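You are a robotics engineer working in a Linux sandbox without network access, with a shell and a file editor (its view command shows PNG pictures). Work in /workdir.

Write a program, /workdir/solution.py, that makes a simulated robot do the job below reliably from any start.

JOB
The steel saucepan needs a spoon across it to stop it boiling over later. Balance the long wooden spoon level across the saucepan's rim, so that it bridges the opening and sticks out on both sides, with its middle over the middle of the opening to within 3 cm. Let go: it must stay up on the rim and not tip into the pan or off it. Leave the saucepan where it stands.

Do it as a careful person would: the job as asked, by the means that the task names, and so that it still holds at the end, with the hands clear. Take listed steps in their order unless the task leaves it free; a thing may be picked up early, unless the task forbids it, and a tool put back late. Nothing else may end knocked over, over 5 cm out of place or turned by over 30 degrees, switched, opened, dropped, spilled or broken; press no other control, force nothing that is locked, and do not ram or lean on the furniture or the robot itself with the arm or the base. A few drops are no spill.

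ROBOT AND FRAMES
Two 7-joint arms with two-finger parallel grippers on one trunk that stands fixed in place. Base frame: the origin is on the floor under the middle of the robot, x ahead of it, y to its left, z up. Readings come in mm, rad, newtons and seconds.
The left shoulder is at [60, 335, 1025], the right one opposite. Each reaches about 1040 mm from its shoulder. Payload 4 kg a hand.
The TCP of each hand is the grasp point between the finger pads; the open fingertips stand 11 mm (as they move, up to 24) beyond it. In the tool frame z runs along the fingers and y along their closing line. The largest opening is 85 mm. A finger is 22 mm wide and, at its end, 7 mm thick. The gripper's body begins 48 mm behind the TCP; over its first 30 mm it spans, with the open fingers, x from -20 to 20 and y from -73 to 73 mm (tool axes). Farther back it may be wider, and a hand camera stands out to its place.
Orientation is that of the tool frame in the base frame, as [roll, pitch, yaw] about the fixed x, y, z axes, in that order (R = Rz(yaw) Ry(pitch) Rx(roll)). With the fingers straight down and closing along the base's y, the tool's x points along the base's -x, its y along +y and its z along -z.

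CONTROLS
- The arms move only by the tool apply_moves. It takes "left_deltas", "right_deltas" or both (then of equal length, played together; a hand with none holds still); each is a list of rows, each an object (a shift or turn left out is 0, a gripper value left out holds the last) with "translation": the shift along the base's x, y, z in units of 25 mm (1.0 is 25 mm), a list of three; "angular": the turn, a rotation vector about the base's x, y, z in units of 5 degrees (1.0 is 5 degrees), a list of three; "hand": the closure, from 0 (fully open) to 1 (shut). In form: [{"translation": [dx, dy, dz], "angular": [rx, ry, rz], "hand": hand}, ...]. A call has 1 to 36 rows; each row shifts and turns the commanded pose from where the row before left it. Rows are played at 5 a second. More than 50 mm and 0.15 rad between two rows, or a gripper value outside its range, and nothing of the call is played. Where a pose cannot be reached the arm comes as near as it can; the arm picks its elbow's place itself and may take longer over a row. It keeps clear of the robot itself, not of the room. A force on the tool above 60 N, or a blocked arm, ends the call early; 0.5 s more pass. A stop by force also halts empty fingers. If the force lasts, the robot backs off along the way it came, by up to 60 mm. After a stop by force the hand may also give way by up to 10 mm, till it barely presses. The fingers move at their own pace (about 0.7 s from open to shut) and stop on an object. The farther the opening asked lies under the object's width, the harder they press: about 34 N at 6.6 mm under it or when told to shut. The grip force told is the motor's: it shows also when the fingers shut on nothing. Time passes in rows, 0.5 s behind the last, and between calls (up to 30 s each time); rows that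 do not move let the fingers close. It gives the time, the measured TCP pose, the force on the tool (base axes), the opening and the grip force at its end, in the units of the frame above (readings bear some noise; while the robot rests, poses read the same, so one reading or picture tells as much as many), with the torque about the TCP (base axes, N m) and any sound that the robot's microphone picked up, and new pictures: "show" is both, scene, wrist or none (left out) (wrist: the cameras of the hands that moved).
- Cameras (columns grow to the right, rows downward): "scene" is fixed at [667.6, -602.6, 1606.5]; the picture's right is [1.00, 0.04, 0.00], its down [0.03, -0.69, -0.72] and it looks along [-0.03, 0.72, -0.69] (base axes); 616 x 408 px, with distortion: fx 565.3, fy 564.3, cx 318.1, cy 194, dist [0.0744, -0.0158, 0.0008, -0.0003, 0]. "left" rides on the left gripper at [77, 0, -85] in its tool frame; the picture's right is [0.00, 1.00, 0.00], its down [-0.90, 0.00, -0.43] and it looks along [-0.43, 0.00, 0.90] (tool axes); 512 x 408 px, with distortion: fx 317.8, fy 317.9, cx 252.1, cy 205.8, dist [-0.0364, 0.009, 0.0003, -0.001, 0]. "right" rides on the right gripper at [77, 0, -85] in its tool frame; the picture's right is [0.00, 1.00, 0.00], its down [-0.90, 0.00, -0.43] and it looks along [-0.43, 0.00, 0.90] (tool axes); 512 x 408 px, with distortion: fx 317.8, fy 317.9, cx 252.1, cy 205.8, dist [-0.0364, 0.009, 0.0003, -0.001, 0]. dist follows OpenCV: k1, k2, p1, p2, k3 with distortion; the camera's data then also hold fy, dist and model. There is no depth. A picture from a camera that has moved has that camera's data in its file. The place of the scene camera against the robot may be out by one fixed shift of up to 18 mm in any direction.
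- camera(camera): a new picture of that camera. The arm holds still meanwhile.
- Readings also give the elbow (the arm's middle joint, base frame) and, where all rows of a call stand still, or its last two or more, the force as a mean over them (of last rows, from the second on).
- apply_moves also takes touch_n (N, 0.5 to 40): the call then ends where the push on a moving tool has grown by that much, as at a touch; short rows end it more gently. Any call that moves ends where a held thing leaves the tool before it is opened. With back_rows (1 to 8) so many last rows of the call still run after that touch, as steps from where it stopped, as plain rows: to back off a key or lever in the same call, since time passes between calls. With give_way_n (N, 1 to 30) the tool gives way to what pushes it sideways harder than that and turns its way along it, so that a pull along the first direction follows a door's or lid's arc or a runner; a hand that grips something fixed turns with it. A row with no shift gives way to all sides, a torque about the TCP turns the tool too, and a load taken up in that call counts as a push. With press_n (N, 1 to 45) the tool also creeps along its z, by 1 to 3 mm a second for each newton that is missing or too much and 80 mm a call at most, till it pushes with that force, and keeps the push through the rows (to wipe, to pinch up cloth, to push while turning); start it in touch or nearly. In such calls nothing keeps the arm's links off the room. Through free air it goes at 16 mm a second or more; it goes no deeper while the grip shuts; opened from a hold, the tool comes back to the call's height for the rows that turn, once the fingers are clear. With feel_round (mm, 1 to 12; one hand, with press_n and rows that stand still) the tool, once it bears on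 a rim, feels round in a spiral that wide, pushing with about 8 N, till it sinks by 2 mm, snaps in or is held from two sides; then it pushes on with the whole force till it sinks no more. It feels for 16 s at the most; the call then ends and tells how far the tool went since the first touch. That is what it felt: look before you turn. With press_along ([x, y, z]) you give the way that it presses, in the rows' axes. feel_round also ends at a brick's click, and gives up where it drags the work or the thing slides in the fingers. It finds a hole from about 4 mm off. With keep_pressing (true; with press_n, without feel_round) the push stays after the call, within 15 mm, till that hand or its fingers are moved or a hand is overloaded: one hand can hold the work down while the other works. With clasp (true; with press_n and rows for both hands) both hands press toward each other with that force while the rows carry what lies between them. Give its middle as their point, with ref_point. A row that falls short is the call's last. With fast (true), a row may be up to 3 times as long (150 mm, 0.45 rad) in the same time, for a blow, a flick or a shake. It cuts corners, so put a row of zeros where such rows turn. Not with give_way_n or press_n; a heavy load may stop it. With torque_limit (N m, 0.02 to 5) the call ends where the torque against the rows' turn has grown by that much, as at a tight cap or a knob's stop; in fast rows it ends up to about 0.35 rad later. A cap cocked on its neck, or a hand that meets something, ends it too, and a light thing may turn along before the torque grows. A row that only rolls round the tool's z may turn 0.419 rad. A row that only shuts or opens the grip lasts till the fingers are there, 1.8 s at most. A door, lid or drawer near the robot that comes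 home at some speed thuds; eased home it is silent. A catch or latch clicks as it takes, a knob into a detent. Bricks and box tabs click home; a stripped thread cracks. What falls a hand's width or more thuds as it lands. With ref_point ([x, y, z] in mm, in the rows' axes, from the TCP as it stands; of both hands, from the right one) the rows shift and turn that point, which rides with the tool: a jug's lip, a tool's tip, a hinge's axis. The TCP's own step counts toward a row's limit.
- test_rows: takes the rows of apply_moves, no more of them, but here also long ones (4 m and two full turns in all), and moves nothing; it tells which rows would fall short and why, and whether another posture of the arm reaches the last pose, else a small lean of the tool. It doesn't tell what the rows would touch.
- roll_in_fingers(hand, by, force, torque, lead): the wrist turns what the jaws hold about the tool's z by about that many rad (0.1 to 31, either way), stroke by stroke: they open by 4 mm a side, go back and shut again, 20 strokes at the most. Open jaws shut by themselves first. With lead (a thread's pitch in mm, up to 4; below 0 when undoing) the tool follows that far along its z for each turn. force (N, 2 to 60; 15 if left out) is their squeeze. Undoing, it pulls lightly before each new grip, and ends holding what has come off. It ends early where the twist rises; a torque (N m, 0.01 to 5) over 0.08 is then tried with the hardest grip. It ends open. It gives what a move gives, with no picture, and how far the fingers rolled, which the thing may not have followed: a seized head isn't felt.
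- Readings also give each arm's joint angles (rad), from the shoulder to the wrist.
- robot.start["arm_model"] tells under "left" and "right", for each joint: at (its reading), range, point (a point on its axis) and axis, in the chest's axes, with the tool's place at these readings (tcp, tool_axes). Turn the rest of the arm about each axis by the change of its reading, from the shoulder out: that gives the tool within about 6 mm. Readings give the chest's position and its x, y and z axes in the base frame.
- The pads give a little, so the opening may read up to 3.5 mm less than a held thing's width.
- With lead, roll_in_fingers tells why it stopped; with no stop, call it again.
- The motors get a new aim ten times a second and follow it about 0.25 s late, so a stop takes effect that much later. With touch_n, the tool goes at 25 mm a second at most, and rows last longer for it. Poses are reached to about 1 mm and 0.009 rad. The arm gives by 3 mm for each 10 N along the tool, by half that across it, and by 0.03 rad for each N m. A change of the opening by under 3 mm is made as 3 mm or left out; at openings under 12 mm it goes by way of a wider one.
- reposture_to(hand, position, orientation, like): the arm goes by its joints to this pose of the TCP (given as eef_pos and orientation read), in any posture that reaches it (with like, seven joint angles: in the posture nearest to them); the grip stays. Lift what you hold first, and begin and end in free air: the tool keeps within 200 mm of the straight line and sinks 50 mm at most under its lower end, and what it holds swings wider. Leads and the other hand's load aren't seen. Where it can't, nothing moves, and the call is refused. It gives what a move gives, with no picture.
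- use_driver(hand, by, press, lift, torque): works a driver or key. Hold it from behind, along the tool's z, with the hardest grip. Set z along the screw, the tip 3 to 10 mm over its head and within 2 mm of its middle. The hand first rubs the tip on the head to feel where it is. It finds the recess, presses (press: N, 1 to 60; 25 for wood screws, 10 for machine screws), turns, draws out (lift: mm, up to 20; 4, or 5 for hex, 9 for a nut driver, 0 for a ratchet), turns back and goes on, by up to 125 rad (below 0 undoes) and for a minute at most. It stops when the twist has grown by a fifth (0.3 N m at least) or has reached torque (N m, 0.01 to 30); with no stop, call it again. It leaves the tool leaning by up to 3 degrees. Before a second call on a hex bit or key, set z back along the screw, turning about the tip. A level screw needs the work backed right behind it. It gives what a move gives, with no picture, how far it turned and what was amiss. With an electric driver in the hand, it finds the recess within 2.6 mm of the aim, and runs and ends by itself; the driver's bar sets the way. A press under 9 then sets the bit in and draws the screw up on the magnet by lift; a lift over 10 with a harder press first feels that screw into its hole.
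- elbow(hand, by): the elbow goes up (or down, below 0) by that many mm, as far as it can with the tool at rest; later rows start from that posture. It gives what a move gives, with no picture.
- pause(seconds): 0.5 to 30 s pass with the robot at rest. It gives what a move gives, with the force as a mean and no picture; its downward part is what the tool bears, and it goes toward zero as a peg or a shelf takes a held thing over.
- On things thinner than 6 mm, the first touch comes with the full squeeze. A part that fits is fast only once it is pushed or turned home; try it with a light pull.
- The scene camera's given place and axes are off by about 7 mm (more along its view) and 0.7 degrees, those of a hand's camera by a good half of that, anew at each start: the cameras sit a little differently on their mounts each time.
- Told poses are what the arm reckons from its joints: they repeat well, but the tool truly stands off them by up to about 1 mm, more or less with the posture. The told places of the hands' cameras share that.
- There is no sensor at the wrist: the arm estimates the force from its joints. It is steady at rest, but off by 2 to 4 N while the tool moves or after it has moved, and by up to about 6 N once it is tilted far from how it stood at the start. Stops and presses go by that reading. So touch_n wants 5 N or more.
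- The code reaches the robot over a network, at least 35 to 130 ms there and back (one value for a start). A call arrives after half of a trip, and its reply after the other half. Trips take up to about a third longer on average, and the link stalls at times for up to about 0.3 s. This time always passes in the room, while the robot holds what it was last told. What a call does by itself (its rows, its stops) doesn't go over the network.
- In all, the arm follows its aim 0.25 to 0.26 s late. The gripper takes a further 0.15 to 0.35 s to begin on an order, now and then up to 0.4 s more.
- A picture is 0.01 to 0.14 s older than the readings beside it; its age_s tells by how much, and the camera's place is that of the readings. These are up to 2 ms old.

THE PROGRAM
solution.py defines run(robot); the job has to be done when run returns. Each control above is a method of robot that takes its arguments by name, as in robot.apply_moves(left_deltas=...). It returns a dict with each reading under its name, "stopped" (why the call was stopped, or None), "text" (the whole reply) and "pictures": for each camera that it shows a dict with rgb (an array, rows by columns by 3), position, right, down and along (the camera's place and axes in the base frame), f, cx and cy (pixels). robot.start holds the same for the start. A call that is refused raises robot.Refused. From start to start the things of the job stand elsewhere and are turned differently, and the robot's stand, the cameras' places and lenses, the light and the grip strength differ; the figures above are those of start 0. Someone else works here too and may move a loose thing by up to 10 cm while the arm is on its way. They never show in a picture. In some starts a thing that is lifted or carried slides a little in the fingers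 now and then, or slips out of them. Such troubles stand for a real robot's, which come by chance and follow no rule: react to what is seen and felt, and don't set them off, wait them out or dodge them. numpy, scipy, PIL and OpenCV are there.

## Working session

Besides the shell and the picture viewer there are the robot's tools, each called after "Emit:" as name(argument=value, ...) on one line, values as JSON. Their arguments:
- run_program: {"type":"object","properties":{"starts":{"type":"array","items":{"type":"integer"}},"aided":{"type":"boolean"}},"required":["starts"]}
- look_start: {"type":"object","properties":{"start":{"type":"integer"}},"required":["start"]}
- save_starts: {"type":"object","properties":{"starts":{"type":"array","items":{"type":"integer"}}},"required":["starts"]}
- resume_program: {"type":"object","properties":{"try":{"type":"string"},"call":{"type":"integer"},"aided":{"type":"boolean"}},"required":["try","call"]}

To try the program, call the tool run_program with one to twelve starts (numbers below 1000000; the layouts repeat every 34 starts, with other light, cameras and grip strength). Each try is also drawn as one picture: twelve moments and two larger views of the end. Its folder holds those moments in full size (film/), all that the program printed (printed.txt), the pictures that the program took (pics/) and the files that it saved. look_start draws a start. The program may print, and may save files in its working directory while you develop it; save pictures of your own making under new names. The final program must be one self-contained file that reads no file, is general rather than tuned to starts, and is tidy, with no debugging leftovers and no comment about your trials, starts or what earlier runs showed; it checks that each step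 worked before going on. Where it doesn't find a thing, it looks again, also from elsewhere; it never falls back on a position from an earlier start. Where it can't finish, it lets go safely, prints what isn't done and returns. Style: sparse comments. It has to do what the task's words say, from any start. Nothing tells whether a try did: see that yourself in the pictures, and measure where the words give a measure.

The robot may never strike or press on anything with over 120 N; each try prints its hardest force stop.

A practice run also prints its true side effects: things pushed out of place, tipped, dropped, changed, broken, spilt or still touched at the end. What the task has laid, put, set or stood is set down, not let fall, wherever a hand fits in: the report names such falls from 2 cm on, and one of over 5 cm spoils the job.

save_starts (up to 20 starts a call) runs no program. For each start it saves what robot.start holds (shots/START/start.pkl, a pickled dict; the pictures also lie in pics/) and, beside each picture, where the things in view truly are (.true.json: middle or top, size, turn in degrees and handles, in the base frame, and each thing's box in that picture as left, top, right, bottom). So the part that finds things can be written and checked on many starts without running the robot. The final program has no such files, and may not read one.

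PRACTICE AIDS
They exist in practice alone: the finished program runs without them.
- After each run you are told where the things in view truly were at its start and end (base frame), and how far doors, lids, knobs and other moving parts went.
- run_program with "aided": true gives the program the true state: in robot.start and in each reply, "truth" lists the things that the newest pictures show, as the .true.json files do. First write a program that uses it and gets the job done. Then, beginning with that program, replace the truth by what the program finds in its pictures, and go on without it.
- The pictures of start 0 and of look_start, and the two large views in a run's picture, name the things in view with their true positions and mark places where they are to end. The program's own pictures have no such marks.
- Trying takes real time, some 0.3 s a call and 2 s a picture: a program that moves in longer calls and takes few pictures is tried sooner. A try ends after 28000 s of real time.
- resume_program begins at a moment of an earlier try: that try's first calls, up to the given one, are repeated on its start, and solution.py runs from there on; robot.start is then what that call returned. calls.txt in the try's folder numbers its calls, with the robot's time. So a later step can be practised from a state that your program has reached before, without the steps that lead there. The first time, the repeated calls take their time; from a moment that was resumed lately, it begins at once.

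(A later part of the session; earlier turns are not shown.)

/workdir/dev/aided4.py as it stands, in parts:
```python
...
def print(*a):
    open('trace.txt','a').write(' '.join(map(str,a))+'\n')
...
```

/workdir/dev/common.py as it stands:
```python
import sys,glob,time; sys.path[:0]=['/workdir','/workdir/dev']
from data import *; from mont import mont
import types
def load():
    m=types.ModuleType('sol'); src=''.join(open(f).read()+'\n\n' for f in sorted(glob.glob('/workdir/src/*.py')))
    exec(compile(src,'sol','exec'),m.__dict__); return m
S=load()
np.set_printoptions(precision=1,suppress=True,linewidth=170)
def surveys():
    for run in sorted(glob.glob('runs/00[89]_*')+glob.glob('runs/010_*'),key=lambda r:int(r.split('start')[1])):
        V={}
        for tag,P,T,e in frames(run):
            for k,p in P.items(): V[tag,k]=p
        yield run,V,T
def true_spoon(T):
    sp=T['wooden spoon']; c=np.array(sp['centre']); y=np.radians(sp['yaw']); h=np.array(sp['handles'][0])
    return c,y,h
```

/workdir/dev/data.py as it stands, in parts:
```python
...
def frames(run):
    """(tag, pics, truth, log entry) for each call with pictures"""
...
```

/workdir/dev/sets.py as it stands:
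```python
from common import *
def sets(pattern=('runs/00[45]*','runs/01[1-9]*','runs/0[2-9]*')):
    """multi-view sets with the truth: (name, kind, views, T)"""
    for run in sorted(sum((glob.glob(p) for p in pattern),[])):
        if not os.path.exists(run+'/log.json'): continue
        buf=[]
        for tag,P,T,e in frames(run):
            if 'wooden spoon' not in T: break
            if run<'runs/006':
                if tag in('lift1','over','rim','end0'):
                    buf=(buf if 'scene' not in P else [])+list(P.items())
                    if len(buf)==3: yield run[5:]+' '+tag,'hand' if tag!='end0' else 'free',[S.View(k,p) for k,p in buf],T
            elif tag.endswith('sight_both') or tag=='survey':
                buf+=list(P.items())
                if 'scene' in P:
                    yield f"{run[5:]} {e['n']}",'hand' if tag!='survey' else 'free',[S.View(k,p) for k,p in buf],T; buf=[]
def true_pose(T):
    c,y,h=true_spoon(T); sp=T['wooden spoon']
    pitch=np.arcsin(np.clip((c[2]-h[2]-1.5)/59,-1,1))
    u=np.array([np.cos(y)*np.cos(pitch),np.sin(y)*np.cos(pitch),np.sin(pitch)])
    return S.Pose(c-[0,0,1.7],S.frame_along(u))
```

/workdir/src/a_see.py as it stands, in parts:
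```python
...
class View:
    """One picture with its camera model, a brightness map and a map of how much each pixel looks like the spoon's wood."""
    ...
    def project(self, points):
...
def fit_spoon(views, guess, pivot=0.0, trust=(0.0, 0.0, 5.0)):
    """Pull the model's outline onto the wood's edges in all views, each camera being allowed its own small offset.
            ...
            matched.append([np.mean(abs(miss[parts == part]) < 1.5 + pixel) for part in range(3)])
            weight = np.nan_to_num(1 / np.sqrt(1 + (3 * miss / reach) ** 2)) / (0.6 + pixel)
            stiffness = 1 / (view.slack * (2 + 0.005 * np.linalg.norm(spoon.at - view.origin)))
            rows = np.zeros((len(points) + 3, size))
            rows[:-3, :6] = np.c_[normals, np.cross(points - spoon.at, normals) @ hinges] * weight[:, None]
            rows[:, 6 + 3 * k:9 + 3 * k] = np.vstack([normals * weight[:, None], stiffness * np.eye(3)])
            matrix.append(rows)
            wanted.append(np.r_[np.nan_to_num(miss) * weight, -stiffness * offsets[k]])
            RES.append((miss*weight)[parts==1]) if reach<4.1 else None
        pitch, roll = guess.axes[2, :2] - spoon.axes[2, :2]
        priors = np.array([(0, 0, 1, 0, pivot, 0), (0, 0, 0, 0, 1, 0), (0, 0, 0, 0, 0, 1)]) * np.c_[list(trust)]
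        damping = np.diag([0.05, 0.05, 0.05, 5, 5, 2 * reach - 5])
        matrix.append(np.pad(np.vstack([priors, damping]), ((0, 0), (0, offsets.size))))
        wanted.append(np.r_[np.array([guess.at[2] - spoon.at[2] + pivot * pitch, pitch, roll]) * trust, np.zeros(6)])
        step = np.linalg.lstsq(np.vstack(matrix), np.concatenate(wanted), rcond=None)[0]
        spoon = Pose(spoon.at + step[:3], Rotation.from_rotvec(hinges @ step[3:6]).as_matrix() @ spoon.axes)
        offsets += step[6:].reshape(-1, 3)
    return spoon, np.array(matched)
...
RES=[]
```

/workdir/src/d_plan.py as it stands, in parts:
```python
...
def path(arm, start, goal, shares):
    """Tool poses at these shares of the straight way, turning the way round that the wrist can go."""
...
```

```bash
cd /workdir; python - <<'E'
import re
s=open('src/a_see.py').read()
s=s.replace("            RES.append((miss*weight)[parts==1]) if reach<4.1 else None\n","").replace("RES=[]","").rstrip('\n')+'\n'
open('src/a_see.py','w').write(s)
E
cat > dev/t_roll.py <<'E'
from sets import *
from scipy.spatial.transform import Rotation as Rot
D=[(n,k,v,T) for n,k,v,T in sets()]
print(len(D))
for cfg in ((107,4,43,24,6,5),(107.6,1.5,42,24,8,0),(107.6,1.3,41.3,24.2,10,0)):
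    S.HEAD_CENTRE=np.array([cfg[0],0,cfg[1]],float); S.HEAD_RADII=np.array(cfg[2:5],float); S.HEAD_AXES=Rot.from_euler('y',-cfg[5],degrees=True).as_matrix()
    out=[]
    for n,k,v,T in D:
        g=true_pose(T); sp,m=S.fit_spoon(v,g,trust=(0.3,20,5))
        out.append((T['wooden spoon']['tilt'],np.degrees(sp.axes[2,1]),np.degrees(sp.axes[2,0]),np.degrees(g.axes[2,0]),k=='hand',m[:,1].mean()*100))
    out=np.array(out); print(cfg)
    z=out[:,0]<=1; print(' zero-tilt sets',z.sum(),'roll mean/std/max',out[z,1].mean(),out[z,1].std(),abs(out[z,1]).max(),'pitch',out[z,2].mean(),out[z,2].std(),'match',out[z,5].mean())
    print(out[~z].T)
E
python dev/t_roll.py
```

```text
69
(107, 4, 43, 24, 6, 5)
 zero-tilt sets 27 roll mean/std/max 5.3758590064953715 4.668751322115803 11.144482055762102 pitch -0.7989213551316395 0.6279715630621061 match 88.53909465020575
[[  2.    3.    3.    6.    7.    6.    8.    2.    2.    2.    6.    6.    6.    7.    7.    7.    6.    6.    6.    8.    8.    7.   14.    2.    2.    3.    6.
    6.    6.    2.    2.    2.    7.    7.    3.   13.    7.    8.    7.   14.    6.    6. ]
 [  5.9   6.7   6.8  -0.   -6.5  -7.1  -2.3   6.4   7.1   6.3  -1.   -0.6   0.3 -11.3 -11.6 -10.9  -6.2  -3.3  -2.2  -2.7  -3.5  -2.   -8.9   3.    5.5   5.6   3.1
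    5.1   3.5   2.3   8.7   6.8   5.7   6.3   6.6   1.3   2.6   0.1   0.2  -6.6   1.6   2.7]
 [ -2.6  -0.8  -0.2  -0.3  -0.   -0.5  -0.9  -2.5  -1.1  -1.3  -0.6  -0.6  -1.1  -1.3  -1.6  -1.1  -0.6  -0.2  -0.5   0.3  -3.   -0.5  -0.6  -1.5  -0.7  -1.2  -1.5
   -2.4  -2.4  -1.1  -0.8  -1.1  -0.6   0.2  -2.9  10.3   3.8  -5.1  -1.   -0.4  -0.8  -0.9]
 [ -1.5  -1.5  -0.5  -0.5   0.5  -0.5   0.5   0.5  -0.5  -0.5  -0.5   0.5  -0.5  -1.5  -1.5  -0.5  -0.5  -0.5  -0.5   0.5  -2.4  -0.5  -0.5  -0.5  -0.5  -0.5  -0.5
   -0.5  -0.5   0.5   0.5  -0.5  -1.5  -0.5  -2.4  12.1   4.4  -4.4  -0.5  -0.5   0.5  -0.5]
 [  1.    1.    1.    1.    1.    1.    1.    1.    1.    1.    1.    1.    1.    1.    1.    1.    1.    1.    1.    1.    1.    1.    0.    1.    1.    1.    1.
    1.    1.    1.    1.    1.    1.    1.    1.    1.    1.    1.    1.    0.    1.    1. ]
 [100.   98.6 100.   12.5  44.4  43.1  41.7 100.  100.  100.  100.  100.  100.   55.6  48.6  45.8  16.7  63.9  66.7  77.8  54.2  44.4  68.1  98.6  86.1  81.9  66.7
   66.7  55.6  58.3  93.1  94.4  98.6  98.6  66.7  66.7  66.7 100.   98.6  94.2  83.3  84.7]]
(107.6, 1.5, 42, 24, 8, 0)
 zero-tilt sets 27 roll mean/std/max 5.174301218598482 3.9339034556029193 10.108194442646102 pitch 0.12138834018943688 0.655674022524841 match 88.20987654320987
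[[  2.    3.    3.    6.    7.    6.    8.    2.    2.    2.    6.    6.    6.    7.    7.    7.    6.    6.    6.    8.    8.    7.   14.    2.    2.    3.    6.
    6.    6.    2.    2.    2.    7.    7.    3.   13.    7.    8.    7.   14.    6.    6. ]
 [  4.9   4.2   4.3   0.3  -7.7  -8.7  -4.8   7.8   4.6   4.8  -3.3  -1.3  -0.4 -10.3 -12.8 -14.7 -15.5  -7.4  -5.8  -5.9  -5.5  -4.3 -10.9   3.7   3.6   3.4   4.7
    3.1   2.3   1.5   8.    7.4   3.1   3.4   5.1  -0.1   1.6   0.2   0.7  -8.    2.    2.7]
 [ -0.7   0.4   1.1   0.3   0.7   0.2  -0.3   0.7   0.5   0.4   0.2   0.2  -0.3  -0.2  -0.8  -0.3  -0.5   0.6   0.5   1.   -1.7   0.7   0.5   1.8   0.9   0.    0.1
   -0.2  -0.4   0.5   0.2  -0.1   0.7   1.5  -1.8  11.2   4.8  -3.4   0.8   0.5   0.5   0.4]
 [ -1.5  -1.5  -0.5  -0.5   0.5  -0.5   0.5   0.5  -0.5  -0.5  -0.5   0.5  -0.5  -1.5  -1.5  -0.5  -0.5  -0.5  -0.5   0.5  -2.4  -0.5  -0.5  -0.5  -0.5  -0.5  -0.5
   -0.5  -0.5   0.5   0.5  -0.5  -1.5  -0.5  -2.4  12.1   4.4  -4.4  -0.5  -0.5   0.5  -0.5]
 [  1.    1.    1.    1.    1.    1.    1.    1.    1.    1.    1.    1.    1.    1.    1.    1.    1.    1.    1.    1.    1.    1.    0.    1.    1.    1.    1.
    1.    1.    1.    1.    1.    1.    1.    1.    1.    1.    1.    1.    0.    1.    1. ]
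 [100.  100.  100.   13.9  44.4  44.4  41.7 100.  100.  100.   94.4  93.1  90.3  51.4  47.2  45.8  25.   66.7  66.7  77.8  55.6  45.8  68.1  98.6  86.1  81.9  66.7
   66.7  55.6  58.3  94.4  94.4 100.  100.   66.7  66.7  66.7 100.  100.   95.   88.9  88.9]]
(107.6, 1.3, 41.3, 24.2, 10, 0)
 zero-tilt sets 27 roll mean/std/max 4.80714547534656 4.1652173874960425 12.049042118749199 pitch 0.1239777310181693 0.6562691413057781 match 88.15843621399178
[[  2.    3.    3.    6.    7.    6.    8.    2.    2.    2.    6.    6.    6.    7.    7.    7.    6.    6.    6.    8.    8.    7.   14.    2.    2.    3.    6.
    6.    6.    2.    2.    2.    7.    7.    3.   13.    7.    8.    7.   14.    6.    6. ]
 [  5.    3.5   3.4   0.  -11.8 -12.   -6.1   9.7   4.2   4.2  -4.6  -2.7  -1.3 -13.  -16.2 -16.3 -17.2 -12.1 -10.   -7.   -7.2  -7.  -13.4   4.4   3.    2.8   6.4
    3.3   2.3   3.   10.2   9.4   2.1   2.7   3.6  -2.1  -0.   -0.1   0.5  -9.8   2.5   3.4]
 [ -0.6   0.4   1.1   0.2   0.7   0.3  -0.3   1.    0.5   0.4   0.1   0.1  -0.5  -0.   -0.7  -0.3  -0.5   0.6   0.5   1.   -1.8   0.8   0.5   2.    0.9   0.    0.1
    0.   -0.2   0.5   0.1  -0.2   0.8   1.5  -1.9  11.2   4.8  -3.4   0.7   0.5   0.5   0.4]
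 [ -1.5  -1.5  -0.5  -0.5   0.5  -0.5   0.5   0.5  -0.5  -0.5  -0.5   0.5  -0.5  -1.5  -1.5  -0.5  -0.5  -0.5  -0.5   0.5  -2.4  -0.5  -0.5  -0.5  -0.5  -0.5  -0.5
   -0.5  -0.5   0.5   0.5  -0.5  -1.5  -0.5  -2.4  12.1   4.4  -4.4  -0.5  -0.5   0.5  -0.5]
 [  1.    1.    1.    1.    1.    1.    1.    1.    1.    1.    1.    1.    1.    1.    1.    1.    1.    1.    1.    1.    1.    1.    0.    1.    1.    1.    1.
    1.    1.    1.    1.    1.    1.    1.    1.    1.    1.    1.    1.    0.    1.    1. ]
 [100.  100.  100.   12.5  44.4  44.4  41.7 100.  100.  100.   93.1  91.7  90.3  50.   47.2  45.8  26.4  66.7  66.7  79.2  55.6  45.8  68.1  98.6  86.1  79.2  66.7
   66.7  55.6  56.9  94.4  93.1 100.  100.   66.7  66.7  66.7 100.  100.   95.   87.5  88.9]]
```

```bash
cd /workdir; cat dev/data.py; cat > dev/t_rolls.py <<'E'
from common import *
import json
from scipy.spatial.transform import Rotation as Rot
for run in sorted(glob.glob('runs/00[4-7]*')+glob.glob('runs/011*')):
    if not os.path.exists(run+'/log.json'): continue
    L=json.load(open(run+'/log.json')); print(run)
    cur={}
    for e in L:
        cur.update({k:v for k,v in e.items() if k.startswith(('left_','right_'))})
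        T={t['name']:t for t in e.get('truth') or []}
        if 'wooden spoon' not in T: continue
        sp=T['wooden spoon']; c=np.array(sp['centre']); y=np.radians(sp['yaw'])
        arm=min(('left','right'),key=lambda a:np.linalg.norm(np.array(cur[a+'_eef_pos'])-c))
        p=np.array(cur[arm+'_eef_pos']); R=Rot.from_euler('xyz',cur[arm+'_orientation']).as_matrix()
        if np.linalg.norm(p-c)>170 or p[2]-c[2]>35: continue
        tip=p+R@S.PAD_CORNER; u=np.array([np.cos(y),np.sin(y),0]); v=np.array([-u[1],u[0],0])
        print(f"   {e['tag'][-22:]:22s} w {cur[arm+'_width']:5.1f} s {(tip-c)@u:6.1f} lat {(tip-c)@v:5.1f} skew {np.degrees(np.arcsin(R[:,1]@u)):5.1f} tiltY {np.degrees(R[2,1]):4.1f} tipz {tip[2]:6.1f} tilt {sp['tilt']} z {sp['foot_top_z']}")
E
python dev/t_rolls.py | head -170
```

```text
import json,glob,os,cv2,numpy as np
def pic(path):
    d=json.load(open(path[:-4]+'.json'))
    for k in ('position','right','down','along','dist'): d[k]=np.array(d[k],float)
    d['rgb']=cv2.imread(path)[:,:,::-1].copy(); d['path']=path; d['name']=path[:-4].split('_')[-1]
    return d
def frames(run):
    """(tag, pics, truth, log entry) for each call with pictures"""
    L=[e for e in json.load(open(run+'/log.json')) if e['pics']]
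    nums=sorted({os.path.basename(p)[:3] for p in glob.glob(run+'/pics/*.png')})
    T={}
    assert len(L)==len(nums),(run,len(L),len(nums))
    for e,n in zip(L,nums):
        T=dict(T); T.update({t['name']:t for t in e['truth'] or []})
        yield e['tag'],{c:pic(f'{run}/pics/{n}_{c}.png') for c in e['pics']},T,e
def project(p,P):
    R=np.stack([p['right'],p['down'],p['along']]); q=(np.asarray(P,float)-p['position'])@R.T
    x,y=q[...,0]/q[...,2],q[...,1]/q[...,2]; r=x*x+y*y; k1,k2,p1,p2,k3=p['dist']
    g=1+k1*r+k2*r*r+k3*r**3
    return np.stack([p['cx']+p['f']*(x*g+2*p1*x*y+p2*(r+2*x*x)),p['cy']+p['fy']*(y*g+p1*(r+2*y*y)+2*p2*x*y)],-1)
def ortho(p,c,yaw,z,L,W,res):
    s,t=np.meshgrid(np.arange(-L,L,res),np.arange(W,-W,-res))
    P=np.stack([c[0]+s*np.cos(yaw)-t*np.sin(yaw),c[1]+s*np.sin(yaw)+t*np.cos(yaw),0*s+z],-1)
    uv=project(p,P).astype(np.float32)
    return cv2.remap(p['rgb'],uv[...,0],uv[...,1],cv2.INTER_CUBIC)
def pan_centre(T):
    p=T['saucepan']; y=np.radians(p['yaw']); return np.array(p['centre'][:2])-83*np.array([np.cos(y),np.sin(y)]),y
runs/004_start0
   near                   w  35.3 s   19.9 lat  -0.3 skew   0.2 tiltY  0.1 tipz  925.1 tilt 1 z [913.0, 933.0]
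   touch                  w  35.3 s   20.1 lat  -0.1 skew   0.2 tiltY  0.0 tipz  914.0 tilt 1 z [913.0, 933.0]
   close                  w  35.3 s   20.1 lat  -0.2 skew   0.2 tiltY  0.1 tipz  915.1 tilt 1 z [913.0, 933.0]
   closed                 w  11.2 s   20.1 lat   0.9 skew   0.2 tiltY  0.0 tipz  915.5 tilt 2 z [912.0, 934.0]
   lift0                  w  11.2 s   20.0 lat   0.3 skew   0.2 tiltY  0.0 tipz  935.1 tilt 2 z [932.0, 953.0]
   lift1                  w  11.2 s   19.6 lat   0.3 skew   0.1 tiltY  0.0 tipz 1041.2 tilt 2 z [1038.0, 1059.0]
   lift1                  w  11.2 s   19.6 lat   0.3 skew   0.1 tiltY  0.0 tipz 1041.2 tilt 2 z [1038.0, 1059.0]
   over                   w  11.2 s   20.1 lat  -0.2 skew   0.2 tiltY  0.0 tipz 1039.6 tilt 3 z [1036.0, 1058.0]
   over                   w  11.2 s   19.7 lat   1.2 skew   0.2 tiltY  0.0 tipz 1039.6 tilt 3 z [1036.0, 1058.0]
   low                    w  11.2 s   19.9 lat   0.0 skew   0.1 tiltY  0.1 tipz 1025.9 tilt 3 z [1022.0, 1045.0]
   rim                    w  10.8 s   20.0 lat   1.1 skew   0.1 tiltY -0.1 tipz 1007.2 tilt 3 z [1004.0, 1025.0]
   rim                    w  10.8 s   20.0 lat   1.1 skew   0.1 tiltY -0.1 tipz 1007.2 tilt 3 z [1004.0, 1025.0]
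   open                   w  34.0 s   20.2 lat   0.5 skew   0.1 tiltY -0.1 tipz 1006.8 tilt 1 z [1005.0, 1023.0]
runs/004_start15
   near                   w  35.3 s  -55.9 lat  -0.4 skew  24.0 tiltY  0.1 tipz  923.9 tilt 0 z [914.0, 930.0]
   touch                  w  35.3 s  -54.6 lat   0.6 skew  24.0 tiltY -0.0 tipz  914.1 tilt 0 z [914.0, 930.0]
   close                  w  35.3 s  -54.8 lat   0.4 skew  23.9 tiltY -0.1 tipz  914.8 tilt 0 z [914.0, 930.0]
   closed                 w  12.0 s  -56.6 lat   0.5 skew  -0.1 tiltY -0.1 tipz  915.0 tilt 6 z [911.0, 933.0]
   lift0                  w  12.0 s  -57.1 lat   0.0 skew  -0.2 tiltY -0.2 tipz  935.1 tilt 6 z [931.0, 953.0]
runs/004_start5
   near                   w  36.3 s   20.0 lat   0.2 skew   0.1 tiltY -0.0 tipz  924.4 tilt 0 z [914.0, 930.0]
   touch                  w  36.3 s   19.8 lat   0.7 skew   0.1 tiltY -0.0 tipz  914.0 tilt 0 z [914.0, 930.0]
   close                  w  36.3 s   19.6 lat   0.8 skew   0.1 tiltY  0.0 tipz  914.9 tilt 0 z [914.0, 930.0]
   closed                 w  10.7 s   19.7 lat  -0.1 skew   0.0 tiltY  0.1 tipz  915.1 tilt 7 z [911.0, 932.0]
   lift0                  w  10.7 s   20.0 lat  -0.1 skew   0.0 tiltY  0.1 tipz  935.0 tilt 7 z [931.0, 952.0]
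   lift1                  w  10.7 s   20.2 lat   0.8 skew  -0.8 tiltY  0.1 tipz 1040.4 tilt 6 z [1037.0, 1058.0]
   lift1                  w  10.7 s   20.2 lat   0.4 skew   0.2 tiltY  0.1 tipz 1040.4 tilt 6 z [1036.0, 1057.0]
   over                   w  10.7 s   19.1 lat  -0.6 skew  -0.0 tiltY -0.0 tipz 1040.4 tilt 7 z [1036.0, 1058.0]
   over                   w  10.7 s   20.0 lat  -0.1 skew  -0.0 tiltY -0.0 tipz 1040.4 tilt 7 z [1036.0, 1058.0]
   low                    w  10.7 s   20.0 lat  -0.4 skew  -0.1 tiltY  0.0 tipz 1025.3 tilt 7 z [1021.0, 1042.0]
   rim                    w  10.7 s   19.5 lat  -0.4 skew  -0.8 tiltY  0.4 tipz 1007.8 tilt 6 z [1003.0, 1025.0]
   rim                    w  10.7 s   19.5 lat  -0.4 skew  -0.8 tiltY  0.4 tipz 1007.8 tilt 6 z [1003.0, 1025.0]
   open                   w  34.0 s   19.9 lat   0.6 skew   0.2 tiltY  0.4 tipz 1007.8 tilt 1 z [1005.0, 1023.0]
runs/005_start1
   near                   w  35.3 s   19.4 lat   0.9 skew   0.2 tiltY  0.1 tipz  923.6 tilt 0 z [914.0, 930.0]
   touch                  w  35.3 s   20.5 lat  -0.0 skew  -0.3 tiltY -0.0 tipz  913.7 tilt 0 z [914.0, 930.0]
   close                  w  35.3 s   20.5 lat  -0.1 skew  -0.4 tiltY -0.3 tipz  914.9 tilt 0 z [914.0, 930.0]
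   closed                 w  11.2 s   20.4 lat  -0.8 skew  -0.3 tiltY -0.4 tipz  915.3 tilt 1 z [914.0, 930.0]
   lift0                  w  11.2 s   19.6 lat  -0.3 skew  -0.3 tiltY -0.1 tipz  934.4 tilt 1 z [933.0, 950.0]
runs/005_start10
   near                   w  35.1 s   -0.9 lat  -0.1 skew   0.2 tiltY -0.3 tipz  923.1 tilt 0 z [914.0, 930.0]
   touch                  w  35.1 s    0.1 lat   0.2 skew   0.1 tiltY -0.0 tipz  913.5 tilt 0 z [914.0, 930.0]
   close                  w  35.1 s   -0.1 lat   0.3 skew   0.1 tiltY -0.0 tipz  914.5 tilt 0 z [914.0, 930.0]
   closed                 w  11.3 s   -0.3 lat   0.3 skew  -0.3 tiltY -0.1 tipz  914.7 tilt 2 z [913.0, 930.0]
   lift0                  w  11.3 s   -0.3 lat   1.0 skew  -0.4 tiltY -0.1 tipz  934.7 tilt 2 z [933.0, 950.0]
   lift1                  w  11.3 s   -0.3 lat   0.3 skew  -0.3 tiltY -0.1 tipz 1039.4 tilt 2 z [1038.0, 1055.0]
   lift1                  w  11.3 s   -0.3 lat   0.3 skew  -0.3 tiltY -0.1 tipz 1039.4 tilt 2 z [1038.0, 1055.0]
   over                   w  11.3 s   -0.4 lat   0.7 skew   0.0 tiltY  0.1 tipz 1040.1 tilt 2 z [1038.0, 1056.0]
   over                   w  11.3 s   -0.4 lat   0.7 skew   0.0 tiltY  0.1 tipz 1040.1 tilt 2 z [1037.0, 1056.0]
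   low                    w  11.3 s    0.3 lat  -0.1 skew  -0.6 tiltY -0.1 tipz 1023.5 tilt 2 z [1022.0, 1039.0]
   rim                    w  11.3 s   -0.9 lat   0.1 skew  -0.4 tiltY -0.1 tipz 1007.2 tilt 2 z [1005.0, 1023.0]
   rim                    w  11.3 s   -0.9 lat   0.1 skew  -0.4 tiltY -0.1 tipz 1007.2 tilt 2 z [1005.0, 1023.0]
   open                   w  33.9 s    0.2 lat   2.0 skew  -0.4 tiltY -0.1 tipz 1006.9 tilt 1 z [1005.0, 1023.0]
runs/005_start12
   near                   w  35.3 s   41.1 lat  -0.7 skew  12.0 tiltY  0.4 tipz  923.1 tilt 0 z [914.0, 930.0]
   touch                  w  35.7 s   39.9 lat   0.5 skew  12.0 tiltY -0.1 tipz  913.5 tilt 0 z [914.0, 930.0]
   close                  w  35.3 s   39.8 lat  -0.6 skew  12.1 tiltY -0.2 tipz  914.3 tilt 0 z [914.0, 930.0]
   closed                 w  10.3 s   40.3 lat   0.8 skew   0.0 tiltY -0.2 tipz  914.8 tilt 6 z [911.0, 932.0]
   lift0                  w  10.3 s   41.1 lat   1.1 skew   0.0 tiltY -0.2 tipz  933.6 tilt 6 z [930.0, 951.0]
   lift1                  w  10.3 s   41.2 lat   0.8 skew   0.0 tiltY -0.2 tipz 1040.4 tilt 6 z [1037.0, 1058.0]
   lift1                  w  10.3 s   41.2 lat   0.8 skew   0.0 tiltY -0.2 tipz 1040.4 tilt 6 z [1037.0, 1058.0]
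   over                   w  10.3 s   40.3 lat  -0.1 skew  -0.3 tiltY -0.1 tipz 1040.7 tilt 6 z [1037.0, 1058.0]
   over                   w  10.3 s   41.1 lat   1.1 skew  -0.3 tiltY -0.1 tipz 1040.7 tilt 6 z [1037.0, 1058.0]
   low                    w  10.3 s   40.7 lat   0.5 skew  -0.6 tiltY -0.1 tipz 1026.3 tilt 6 z [1023.0, 1044.0]
   rim                    w  10.3 s   40.5 lat   0.5 skew  -0.1 tiltY -0.3 tipz 1007.0 tilt 6 z [1003.0, 1026.0]
   rim                    w  10.3 s   40.5 lat   0.5 skew  -0.1 tiltY -0.3 tipz 1007.0 tilt 6 z [1003.0, 1026.0]
   open                   w  33.4 s   40.2 lat   1.6 skew  -0.1 tiltY -0.3 tipz 1006.6 tilt 1 z [1005.0, 1023.0]
runs/005_start2
   near                   w  36.3 s  -34.5 lat -21.5 skew   1.0 tiltY -0.2 tipz  926.0 tilt 0 z [914.0, 930.0]
   touch                  w  36.3 s  -34.5 lat -20.9 skew   1.0 tiltY  0.4 tipz  925.8 tilt 1 z [914.0, 930.0]
   close                  w  36.3 s  -34.5 lat -21.4 skew   1.1 tiltY -0.0 tipz  926.4 tilt 0 z [914.0, 930.0]
   closed                 w   0.0 s  -34.4 lat -21.3 skew   1.1 tiltY -0.0 tipz  926.5 tilt 0 z [914.0, 930.0]
runs/005_start22
   near                   w  36.5 s   20.2 lat   0.3 skew  24.2 tiltY -0.0 tipz  924.7 tilt 1 z [913.0, 933.0]
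   touch                  w  36.5 s   19.9 lat   0.3 skew  24.3 tiltY  0.1 tipz  913.4 tilt 1 z [913.0, 933.0]
   close                  w  36.5 s   20.0 lat   0.3 skew  24.3 tiltY  0.1 tipz  914.1 tilt 1 z [913.0, 933.0]
   closed                 w  10.8 s   19.4 lat   1.0 skew   0.1 tiltY -0.1 tipz  914.3 tilt 6 z [910.0, 935.0]
   lift0                  w  10.8 s   23.1 lat   0.1 skew   0.1 tiltY -0.1 tipz  934.3 tilt 7 z [926.0, 952.0]
   lift1                  w  10.8 s   23.4 lat   0.5 skew   0.2 tiltY -0.1 tipz 1039.5 tilt 7 z [1032.0, 1057.0]
   lift1                  w  10.8 s   23.4 lat   0.5 skew   0.2 tiltY -0.1 tipz 1039.5 tilt 7 z [1031.0, 1057.0]
   over                   w  10.8 s   23.5 lat   0.7 skew  -0.1 tiltY -0.1 tipz 1039.0 tilt 7 z [1031.0, 1058.0]
   over                   w  10.8 s   23.5 lat   0.7 skew  -0.1 tiltY -0.1 tipz 1039.0 tilt 7 z [1031.0, 1058.0]
   low                    w  10.8 s   23.7 lat   0.8 skew   0.3 tiltY  0.0 tipz 1025.1 tilt 7 z [1017.0, 1043.0]
   rim                    w  10.8 s   23.9 lat   1.2 skew   0.2 tiltY -0.0 tipz 1009.1 tilt 7 z [1003.0, 1025.0]
   rim                    w  10.8 s   23.9 lat   1.2 skew   0.2 tiltY -0.0 tipz 1009.1 tilt 7 z [1003.0, 1025.0]
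   open                   w  33.5 s   23.9 lat   1.2 skew   0.2 tiltY -0.0 tipz 1009.1 tilt 1 z [1005.0, 1023.0]
runs/005_start3
   near                   w  36.3 s   20.5 lat  -0.2 skew   0.2 tiltY  0.1 tipz  924.8 tilt 0 z [914.0, 930.0]
   touch                  w  36.3 s   19.6 lat  -0.3 skew  -0.1 tiltY -0.0 tipz  913.4 tilt 0 z [914.0, 930.0]
   close                  w  36.3 s   19.7 lat  -0.3 skew  -0.1 tiltY -0.0 tipz  914.2 tilt 0 z [914.0, 930.0]
   closed                 w  10.9 s   19.7 lat   0.7 skew  -0.1 tiltY -0.0 tipz  914.4 tilt 4 z [913.0, 931.0]
runs/005_start4
   near                   w  36.5 s   19.9 lat  -0.2 skew  -0.3 tiltY -0.1 tipz  924.4 tilt 0 z [914.0, 930.0]
   touch                  w  36.5 s   19.8 lat  -0.3 skew  -0.0 tiltY -0.0 tipz  913.9 tilt 0 z [914.0, 930.0]
   close                  w  36.5 s   20.1 lat  -0.3 skew  -0.0 tiltY -0.0 tipz  914.7 tilt 0 z [914.0, 930.0]
   closed                 w  10.8 s   20.0 lat   0.2 skew  -1.0 tiltY  0.1 tipz  915.0 tilt 6 z [912.0, 932.0]
   lift0                  w  10.8 s   20.2 lat   0.0 skew  -0.1 tiltY  0.1 tipz  934.8 tilt 6 z [931.0, 952.0]
   lift1                  w  10.8 s   19.6 lat  -0.7 skew  -0.1 tiltY -0.0 tipz 1039.5 tilt 6 z [1036.0, 1057.0]
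   lift1                  w  10.8 s   19.6 lat  -0.7 skew  -0.1 tiltY -0.0 tipz 1039.5 tilt 6 z [1036.0, 1056.0]
   over                   w  10.8 s   20.0 lat  -0.8 skew   0.1 tiltY -0.1 tipz 1039.3 tilt 6 z [1036.0, 1057.0]
   over                   w  10.8 s   20.0 lat  -0.8 skew   0.1 tiltY -0.1 tipz 1039.3 tilt 6 z [1036.0, 1057.0]
   low                    w  10.8 s   19.9 lat   0.3 skew  -0.0 tiltY -0.0 tipz 1025.4 tilt 6 z [1021.0, 1043.0]
   rim                    w  10.8 s   20.0 lat  -0.6 skew  -0.0 tiltY -0.1 tipz 1007.2 tilt 6 z [1003.0, 1025.0]
   rim                    w  10.8 s   20.0 lat  -0.6 skew  -0.0 tiltY -0.1 tipz 1007.2 tilt 6 z [1003.0, 1025.0]
   open                   w  34.0 s   19.9 lat   0.8 skew  -0.0 tiltY -0.1 tipz 1007.1 tilt 1 z [1005.0, 1023.0]
runs/005_start49
   near                   w  35.4 s  -55.6 lat  -0.6 skew  23.9 tiltY -0.0 tipz  923.8 tilt 0 z [914.0, 930.0]
   touch                  w  35.7 s  -55.4 lat   0.9 skew  24.3 tiltY -0.1 tipz  912.7 tilt 0 z [914.0, 930.0]
   close                  w  35.7 s  -55.4 lat   0.9 skew  24.4 tiltY -0.0 tipz  912.7 tilt 0 z [914.0, 930.0]
   closed                 w  11.9 s  -55.1 lat   0.6 skew   0.1 tiltY -0.3 tipz  913.7 tilt 8 z [911.0, 933.0]
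   lift0                  w  11.9 s  -54.9 lat  -0.1 skew   0.2 tiltY -0.2 tipz  928.9 tilt 8 z [924.0, 949.0]
   lift1                  w  11.9 s  -54.8 lat   0.5 skew   0.3 tiltY -0.1 tipz 1039.0 tilt 8 z [1035.0, 1060.0]
   lift1                  w  11.9 s  -54.8 lat   0.5 skew   0.3 tiltY -0.1 tipz 1039.0 tilt 8 z [1035.0, 1060.0]
   over                   w  11.6 s  -54.6 lat   0.8 skew   0.0 tiltY -0.3 tipz 1039.0 tilt 8 z [1027.0, 1063.0]
   over                   w  11.6 s  -54.6 lat   0.8 skew   0.0 tiltY -0.3 tipz 1039.0 tilt 8 z [1027.0, 1062.0]
   low                    w  11.6 s  -54.6 lat  -0.4 skew   0.4 tiltY  0.2 tipz 1023.6 tilt 8 z [1012.0, 1047.0]
   rim                    w  11.6 s  -54.7 lat   0.4 skew   0.4 tiltY -0.3 tipz 1006.1 tilt 7 z [1003.0, 1025.0]
   rim                    w  11.6 s  -54.7 lat   0.4 skew   0.4 tiltY -0.3 tipz 1006.1 tilt 7 z [1003.0, 1025.0]
   open                   w  34.0 s  -54.6 lat  -1.0 skew   0.4 tiltY -0.3 tipz 1006.0 tilt 14 z [1000.0, 1028.0]
runs/005_start6
   near                   w  35.3 s   19.2 lat  -0.4 skew  -0.1 tiltY -0.0 tipz  924.4 tilt 0 z [914.0, 930.0]
   touch                  w  35.3 s   19.9 lat  -0.2 skew  -0.1 tiltY -0.0 tipz  913.3 tilt 0 z [914.0, 930.0]
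   close                  w  35.3 s   20.0 lat  -0.4 skew  -0.1 tiltY -0.0 tipz  914.4 tilt 0 z [914.0, 930.0]
   closed                 w  11.2 s   20.5 lat  -0.0 skew   0.2 tiltY -0.1 tipz  914.8 tilt 2 z [913.0, 931.0]
   lift0                  w  11.2 s   20.8 lat   0.1 skew   0.3 tiltY -0.1 tipz  934.3 tilt 2 z [933.0, 950.0]
   lift1                  w  11.2 s   20.7 lat   0.1 skew   0.3 tiltY -0.1 tipz 1039.9 tilt 2 z [1038.0, 1056.0]
   lift1                  w  11.2 s   20.7 lat   0.1 skew   0.3 tiltY -0.1 tipz 1039.9 tilt 2 z [1038.0, 1056.0]
   over                   w  11.2 s   19.8 lat  -0.4 skew   0.2 tiltY  0.1 tipz 1039.3 tilt 2 z [1038.0, 1057.0]
   over                   w  11.2 s   19.8 lat  -0.4 skew   0.2 tiltY  0.1 tipz 1039.3 tilt 2 z [1038.0, 1057.0]
   low                    w  11.2 s   19.6 lat  -0.4 skew   0.3 tiltY  0.0 tipz 1025.6 tilt 2 z [1024.0, 1043.0]
   rim                    w  11.2 s   20.3 lat  -0.0 skew   0.2 tiltY  0.1 tipz 1006.1 tilt 3 z [1004.0, 1024.0]
   rim                    w  11.2 s   20.3 lat  -0.0 skew   0.2 tiltY  0.1 tipz 1006.1 tilt 3 z [1004.0, 1024.0]
   open                   w  33.8 s   20.3 lat  -0.0 skew   0.2 tiltY  0.1 tipz 1006.1 tilt 1 z [1005.0, 1023.0]
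runs/005_start7
   near                   w  36.5 s   19.4 lat   0.2 skew  -0.0 tiltY  0.1 tipz  923.2 tilt 0 z [914.0, 930.0]
   touch                  w  36.5 s   20.0 lat   0.5 skew   0.0 tiltY -0.0 tipz  913.5 tilt 0 z [914.0, 930.0]
   close                  w  36.5 s   20.0 lat   0.5 skew   0.0 tiltY -0.0 tipz  914.4 tilt 0 z [914.0, 930.0]
   closed                 w  10.9 s   20.0 lat   0.5 skew   0.0 tiltY -0.0 tipz  914.7 tilt 6 z [912.0, 932.0]
   lift0                  w  10.9 s   20.0 lat  -0.4 skew   0.0 tiltY -0.0 tipz  934.9 tilt 6 z [932.0, 953.0]
   lift1                  w  10.9 s   20.8 lat   0.6 skew   0.0 tiltY -0.0 tipz 1039.3 tilt 6 z [1036.0, 1057.0]
   lift1                  w  10.9 s   20.8 lat  -0.4 skew   0.0 tiltY -0.0 tipz 1039.3 tilt 6 z [1037.0, 1057.0]
   over                   w  10.9 s   20.8 lat  -0.1 skew  -0.2 tiltY -0.2 tipz 1039.6 tilt 6 z [1036.0, 1058.0]
   over                   w  10.9 s   20.8 lat  -0.1 skew  -0.2 tiltY -0.2 tipz 1039.6 tilt 6 z [1037.0, 1058.0]
   low                    w  10.9 s   20.2 lat   0.3 skew   0.2 tiltY  0.3 tipz 1023.8 tilt 6 z [1021.0, 1042.0]
   rim                    w  10.9 s   20.6 lat  -0.4 skew   0.1 tiltY -0.1 tipz 1006.5 tilt 6 z [1003.0, 1025.0]
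   rim                    w  10.9 s   20.6 lat  -0.4 skew   0.1 tiltY -0.1 tipz 1006.5 tilt 6 z [1003.0, 1025.0]
   open                   w  33.9 s   20.4 lat   1.0 skew   0.1 tiltY -0.1 tipz 1006.5 tilt 1 z [1005.0, 1023.0]
runs/005_start8
   near                   w  36.0 s   20.3 lat   0.1 skew   0.0 tiltY -0.0 tipz  923.6 tilt 0 z [914.0, 930.0]
   touch                  w  36.0 s   19.9 lat   0.2 skew   0.1 tiltY -0.0 tipz  913.6 tilt 0 z [914.0, 930.0]
   close                  w  36.4 s   20.1 lat   0.4 skew   0.0 tiltY -0.0 tipz  914.5 tilt 0 z [914.0, 930.0]
   closed                 w  11.2 s   20.1 lat   0.4 skew   0.0 tiltY -0.0 tipz  914.7 tilt 2 z [913.0, 930.0]
   lift0                  w  11.2 s   20.0 lat   0.1 skew   0.0 tiltY -0.0 tipz  934.7 tilt 2 z [933.0, 951.0]
   lift1                  w  11.2 s   19.6 lat   0.0 skew   0.0 tiltY -0.0 tipz 1039.3 tilt 2 z [1038.0, 1055.0]
   lift1                  w  11.2 s   19.6 lat   0.0 skew   0.0 tiltY -0.0 tipz 1039.3 tilt 2 z [1038.0, 1055.0]
   over                   w  11.2 s   20.1 lat  -0.1 skew  -0.0 tiltY -0.1 tipz 1039.9 tilt 2 z [1038.0, 1056.0]
   over                   w  11.2 s   19.8 lat   0.8 skew  -0.0 tiltY -0.1 tipz 1039.9 tilt 2 z [1038.0, 1056.0]
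   low                    w  11.2 s   20.7 lat   0.5 skew  -0.3 tiltY  0.1 tipz 1023.7 tilt 2 z [1022.0, 1039.0]
   rim                    w  11.2 s   20.3 lat   0.4 skew   0.3 tiltY -0.2 tipz 1006.7 tilt 2 z [1005.0, 1023.0]
   rim                    w  11.2 s   20.3 lat   0.4 skew   0.3 tiltY -0.2 tipz 1006.7 tilt 2 z [1005.0, 1023.0]
   open                   w  34.0 s   20.0 lat  -0.5 skew   0.4 tiltY -0.3 tipz 1007.0 tilt 1 z [1005.0, 1023.0]
runs/005_start9
   near                   w  35.4 s   -0.5 lat   0.4 skew   0.1 tiltY -0.2 tipz  925.7 tilt 1 z [913.0, 933.0]
   touch                  w  35.4 s    0.1 lat   0.9 skew  -0.2 tiltY -0.1 tipz  914.2 tilt 1 z [913.0, 933.0]
   close                  w  35.4 s   -0.2 lat   1.0 skew  -0.2 tiltY -0.1 tipz  915.1 tilt 1 z [913.0, 933.0]
   closed                 w  11.2 s   -1.0 lat   0.9 skew  -0.2 tiltY  0.3 tipz  915.5 tilt 3 z [912.0, 934.0]
   lift0                  w  11.2 s   -0.2 lat   1.1 skew  -0.3 tiltY  0.3 tipz  935.3 tilt 3 z [931.0, 954.0]
runs/006_start1
   near                   w  35.6 s    8.9 lat  -0.1 skew   0.0 tiltY -0.3 tipz  923.6 tilt 0 z [914.0, 930.0]Traceback (most recent call last):
  File "/workdir/dev/t_rolls.py", line 17, in <module>
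    print(f"   {e['tag'][-22:]:22s} w {cur[arm+'_width']:5.1f} s {(tip-c)@u:6.1f} lat {(tip-c)@v:5.1f} skew {np.degrees(np.arcsin(R[:,1]@u)):5.1f} tiltY {np.degrees(R[2,1]):4.1f} tipz {tip[2]:6.1f} tilt {sp['tilt']} z {sp['foot_top_z']}")
    ~~~~~^^^^^^^^^^^^^^^^^^^^^^^^^^^^^^^^^^^^^^^^^^^^^^^^^^^^^^^^^^^^^^^^^^^^^^^^^^^^^^^^^^^^^^^^^^^^^^^^^^^^^^^^^^^^^^^^^^^^^^^^^^^^^^^^^^^^^^^^^^^^^^^^^^^^^^^^^^^^^^^^^^^^^^^^^^^^^^^^^^^^^^^^^^^^^^^^^^^^^^^^^^^^^^^^^^^^^^^^^^^^^^^^^^^^^
BrokenPipeError: [Errno 32] Broken pipe
```

```bash
cd /workdir; cat mont.py; cat > dev/t_roll2.py <<'E'
from sets import *
from scipy.spatial.transform import Rotation as Rot
S.HEAD_CENTRE=np.array([107.6,0,1.5]); S.HEAD_RADII=np.array([42,24,8.]); S.HEAD_AXES=np.eye(3)
ims=[]
for run in sorted(glob.glob('runs/00[45]*')):
    own=None; res=[]
    for tag,P,T,e in frames(run):
        hands=[k for k in P if k!='scene']
        if tag=='hover1': own=hands[0]
        if tag in('touch','closed','lift0','over','rim') and own in P and e[own+'_width']>5:
            g=true_pose(T); v=S.View(own,P[own])
            sp,m=S.fit_spoon([v],g,trust=(0.5,60,2))
            R=Rot.from_euler('xyz',e[own+'_orientation']).as_matrix(); face=np.sign(R[:,0]@g.axes[:,0])
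            res.append(f"{tag} t{T['wooden spoon']['tilt']} r{np.degrees(sp.axes[2,1]):.0f} m{m[0,1]*100:.0f}")
            if tag in('touch','closed') and face>0:
                u=project(P[own],g.at+107*g.axes[:,0]).astype(int)
                im=cv2.getRectSubPix(P[own]['rgb'],(110,110),(float(u[0]),float(u[1]))); im=cv2.resize(im,None,fx=2.5,fy=2.5,interpolation=cv2.INTER_CUBIC)
                cv2.putText(im,f"{run[5:]} {tag} {T['wooden spoon']['tilt']}",(3,14),0,0.45,(255,0,0),1); ims.append(im)
    print(run[5:],own,face,' | '.join(res))
while len(ims)%6: ims.append(ims[0]*0)
cv2.imwrite('mine/roll.png',np.vstack([np.hstack(ims[i:i+6]) for i in range(0,len(ims),6)])[:,:,::-1])
E
python dev/t_roll2.py
```

```text
import sys,cv2,numpy as np
def mont(files,out,cols=3,scale=1.0):
    ims=[]
    for f in files:
        im=cv2.imread(f) if isinstance(f,str) else f
        im=cv2.resize(im,None,fx=scale,fy=scale,interpolation=cv2.INTER_CUBIC if scale>=1 else cv2.INTER_AREA)
        if isinstance(f,str): cv2.putText(im,'/'.join(f.split('/')[-3::2]),(3,14),0,0.45,(0,255,255),1)
        ims.append(im)
    H=max(i.shape[0] for i in ims);W=max(i.shape[1] for i in ims)
    ims=[np.pad(i,((0,H-i.shape[0]),(0,W-i.shape[1]),(0,0))) for i in ims]
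    while len(ims)%cols: ims.append(np.zeros_like(ims[0]))
    cv2.imwrite(out,np.vstack([np.hstack(ims[r:r+cols]) for r in range(0,len(ims),cols)]))
if __name__=='__main__':
    mont(sys.argv[4:],sys.argv[1],int(sys.argv[2]),float(sys.argv[3]))
004_start0 left 1.0 touch t1 r5 m100 | closed t2 r4 m100 | lift0 t2 r4 m100 | over t3 r4 m100 | rim t3 r3 m100
004_start15 left 1.0 touch t0 r0 m46 | closed t6 r-2 m33 | lift0 t6 r-2 m33
004_start5 right -1.0 touch t0 r0 m0 | closed t7 r-0 m0 | lift0 t7 r-0 m0 | over t7 r-0 m0 | rim t6 r-0 m0
005_start1 left 1.0 touch t0 r5 m100 | closed t1 r5 m100 | lift0 t1 r4 m100
005_start10 left 1.0 touch t0 r6 m100 | closed t2 r5 m100 | lift0 t2 r5 m100 | over t2 r5 m100 | rim t2 r5 m100
005_start12 left 1.0 touch t0 r-0 m88 | closed t6 r0 m92 | lift0 t6 r-0 m79 | over t6 r1 m92 | rim t6 r2 m75
005_start2 right -1.0 touch t1 r-0 m0
005_start22 right -1.0 touch t1 r-0 m0 | closed t6 r0 m0 | lift0 t7 r0 m0 | over t7 r0 m0 | rim t7 r0 m0
005_start3 right 1.0 touch t0 r1 m83 | closed t4 r0 m83
005_start4 right -1.0 touch t0 r-0 m0 | closed t6 r0 m0 | lift0 t6 r-0 m0 | over t6 r-0 m0 | rim t6 r-0 m0
005_start49 left 1.0 touch t0 r0 m50 | closed t8 r-2 m38 | lift0 t8 r-2 m33 | over t8 r-0 m50 | rim t7 r0 m42
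005_start6 left 1.0 touch t0 r3 m100 | closed t2 r2 m100 | lift0 t2 r2 m100 | over t2 r2 m100 | rim t3 r1 m96
005_start7 right 1.0 touch t0 r9 m100 | closed t6 r-0 m100 | lift0 t6 r-1 m100 | over t6 r0 m100 | rim t6 r0 m100
005_start8 right 1.0 touch t0 r4 m79 | closed t2 r3 m83 | lift0 t2 r2 m83 | over t2 r3 m83 | rim t2 r3 m83
005_start9 left 1.0 touch t1 r5 m100 | closed t3 r3 m100 | lift0 t3 r3 m100
```

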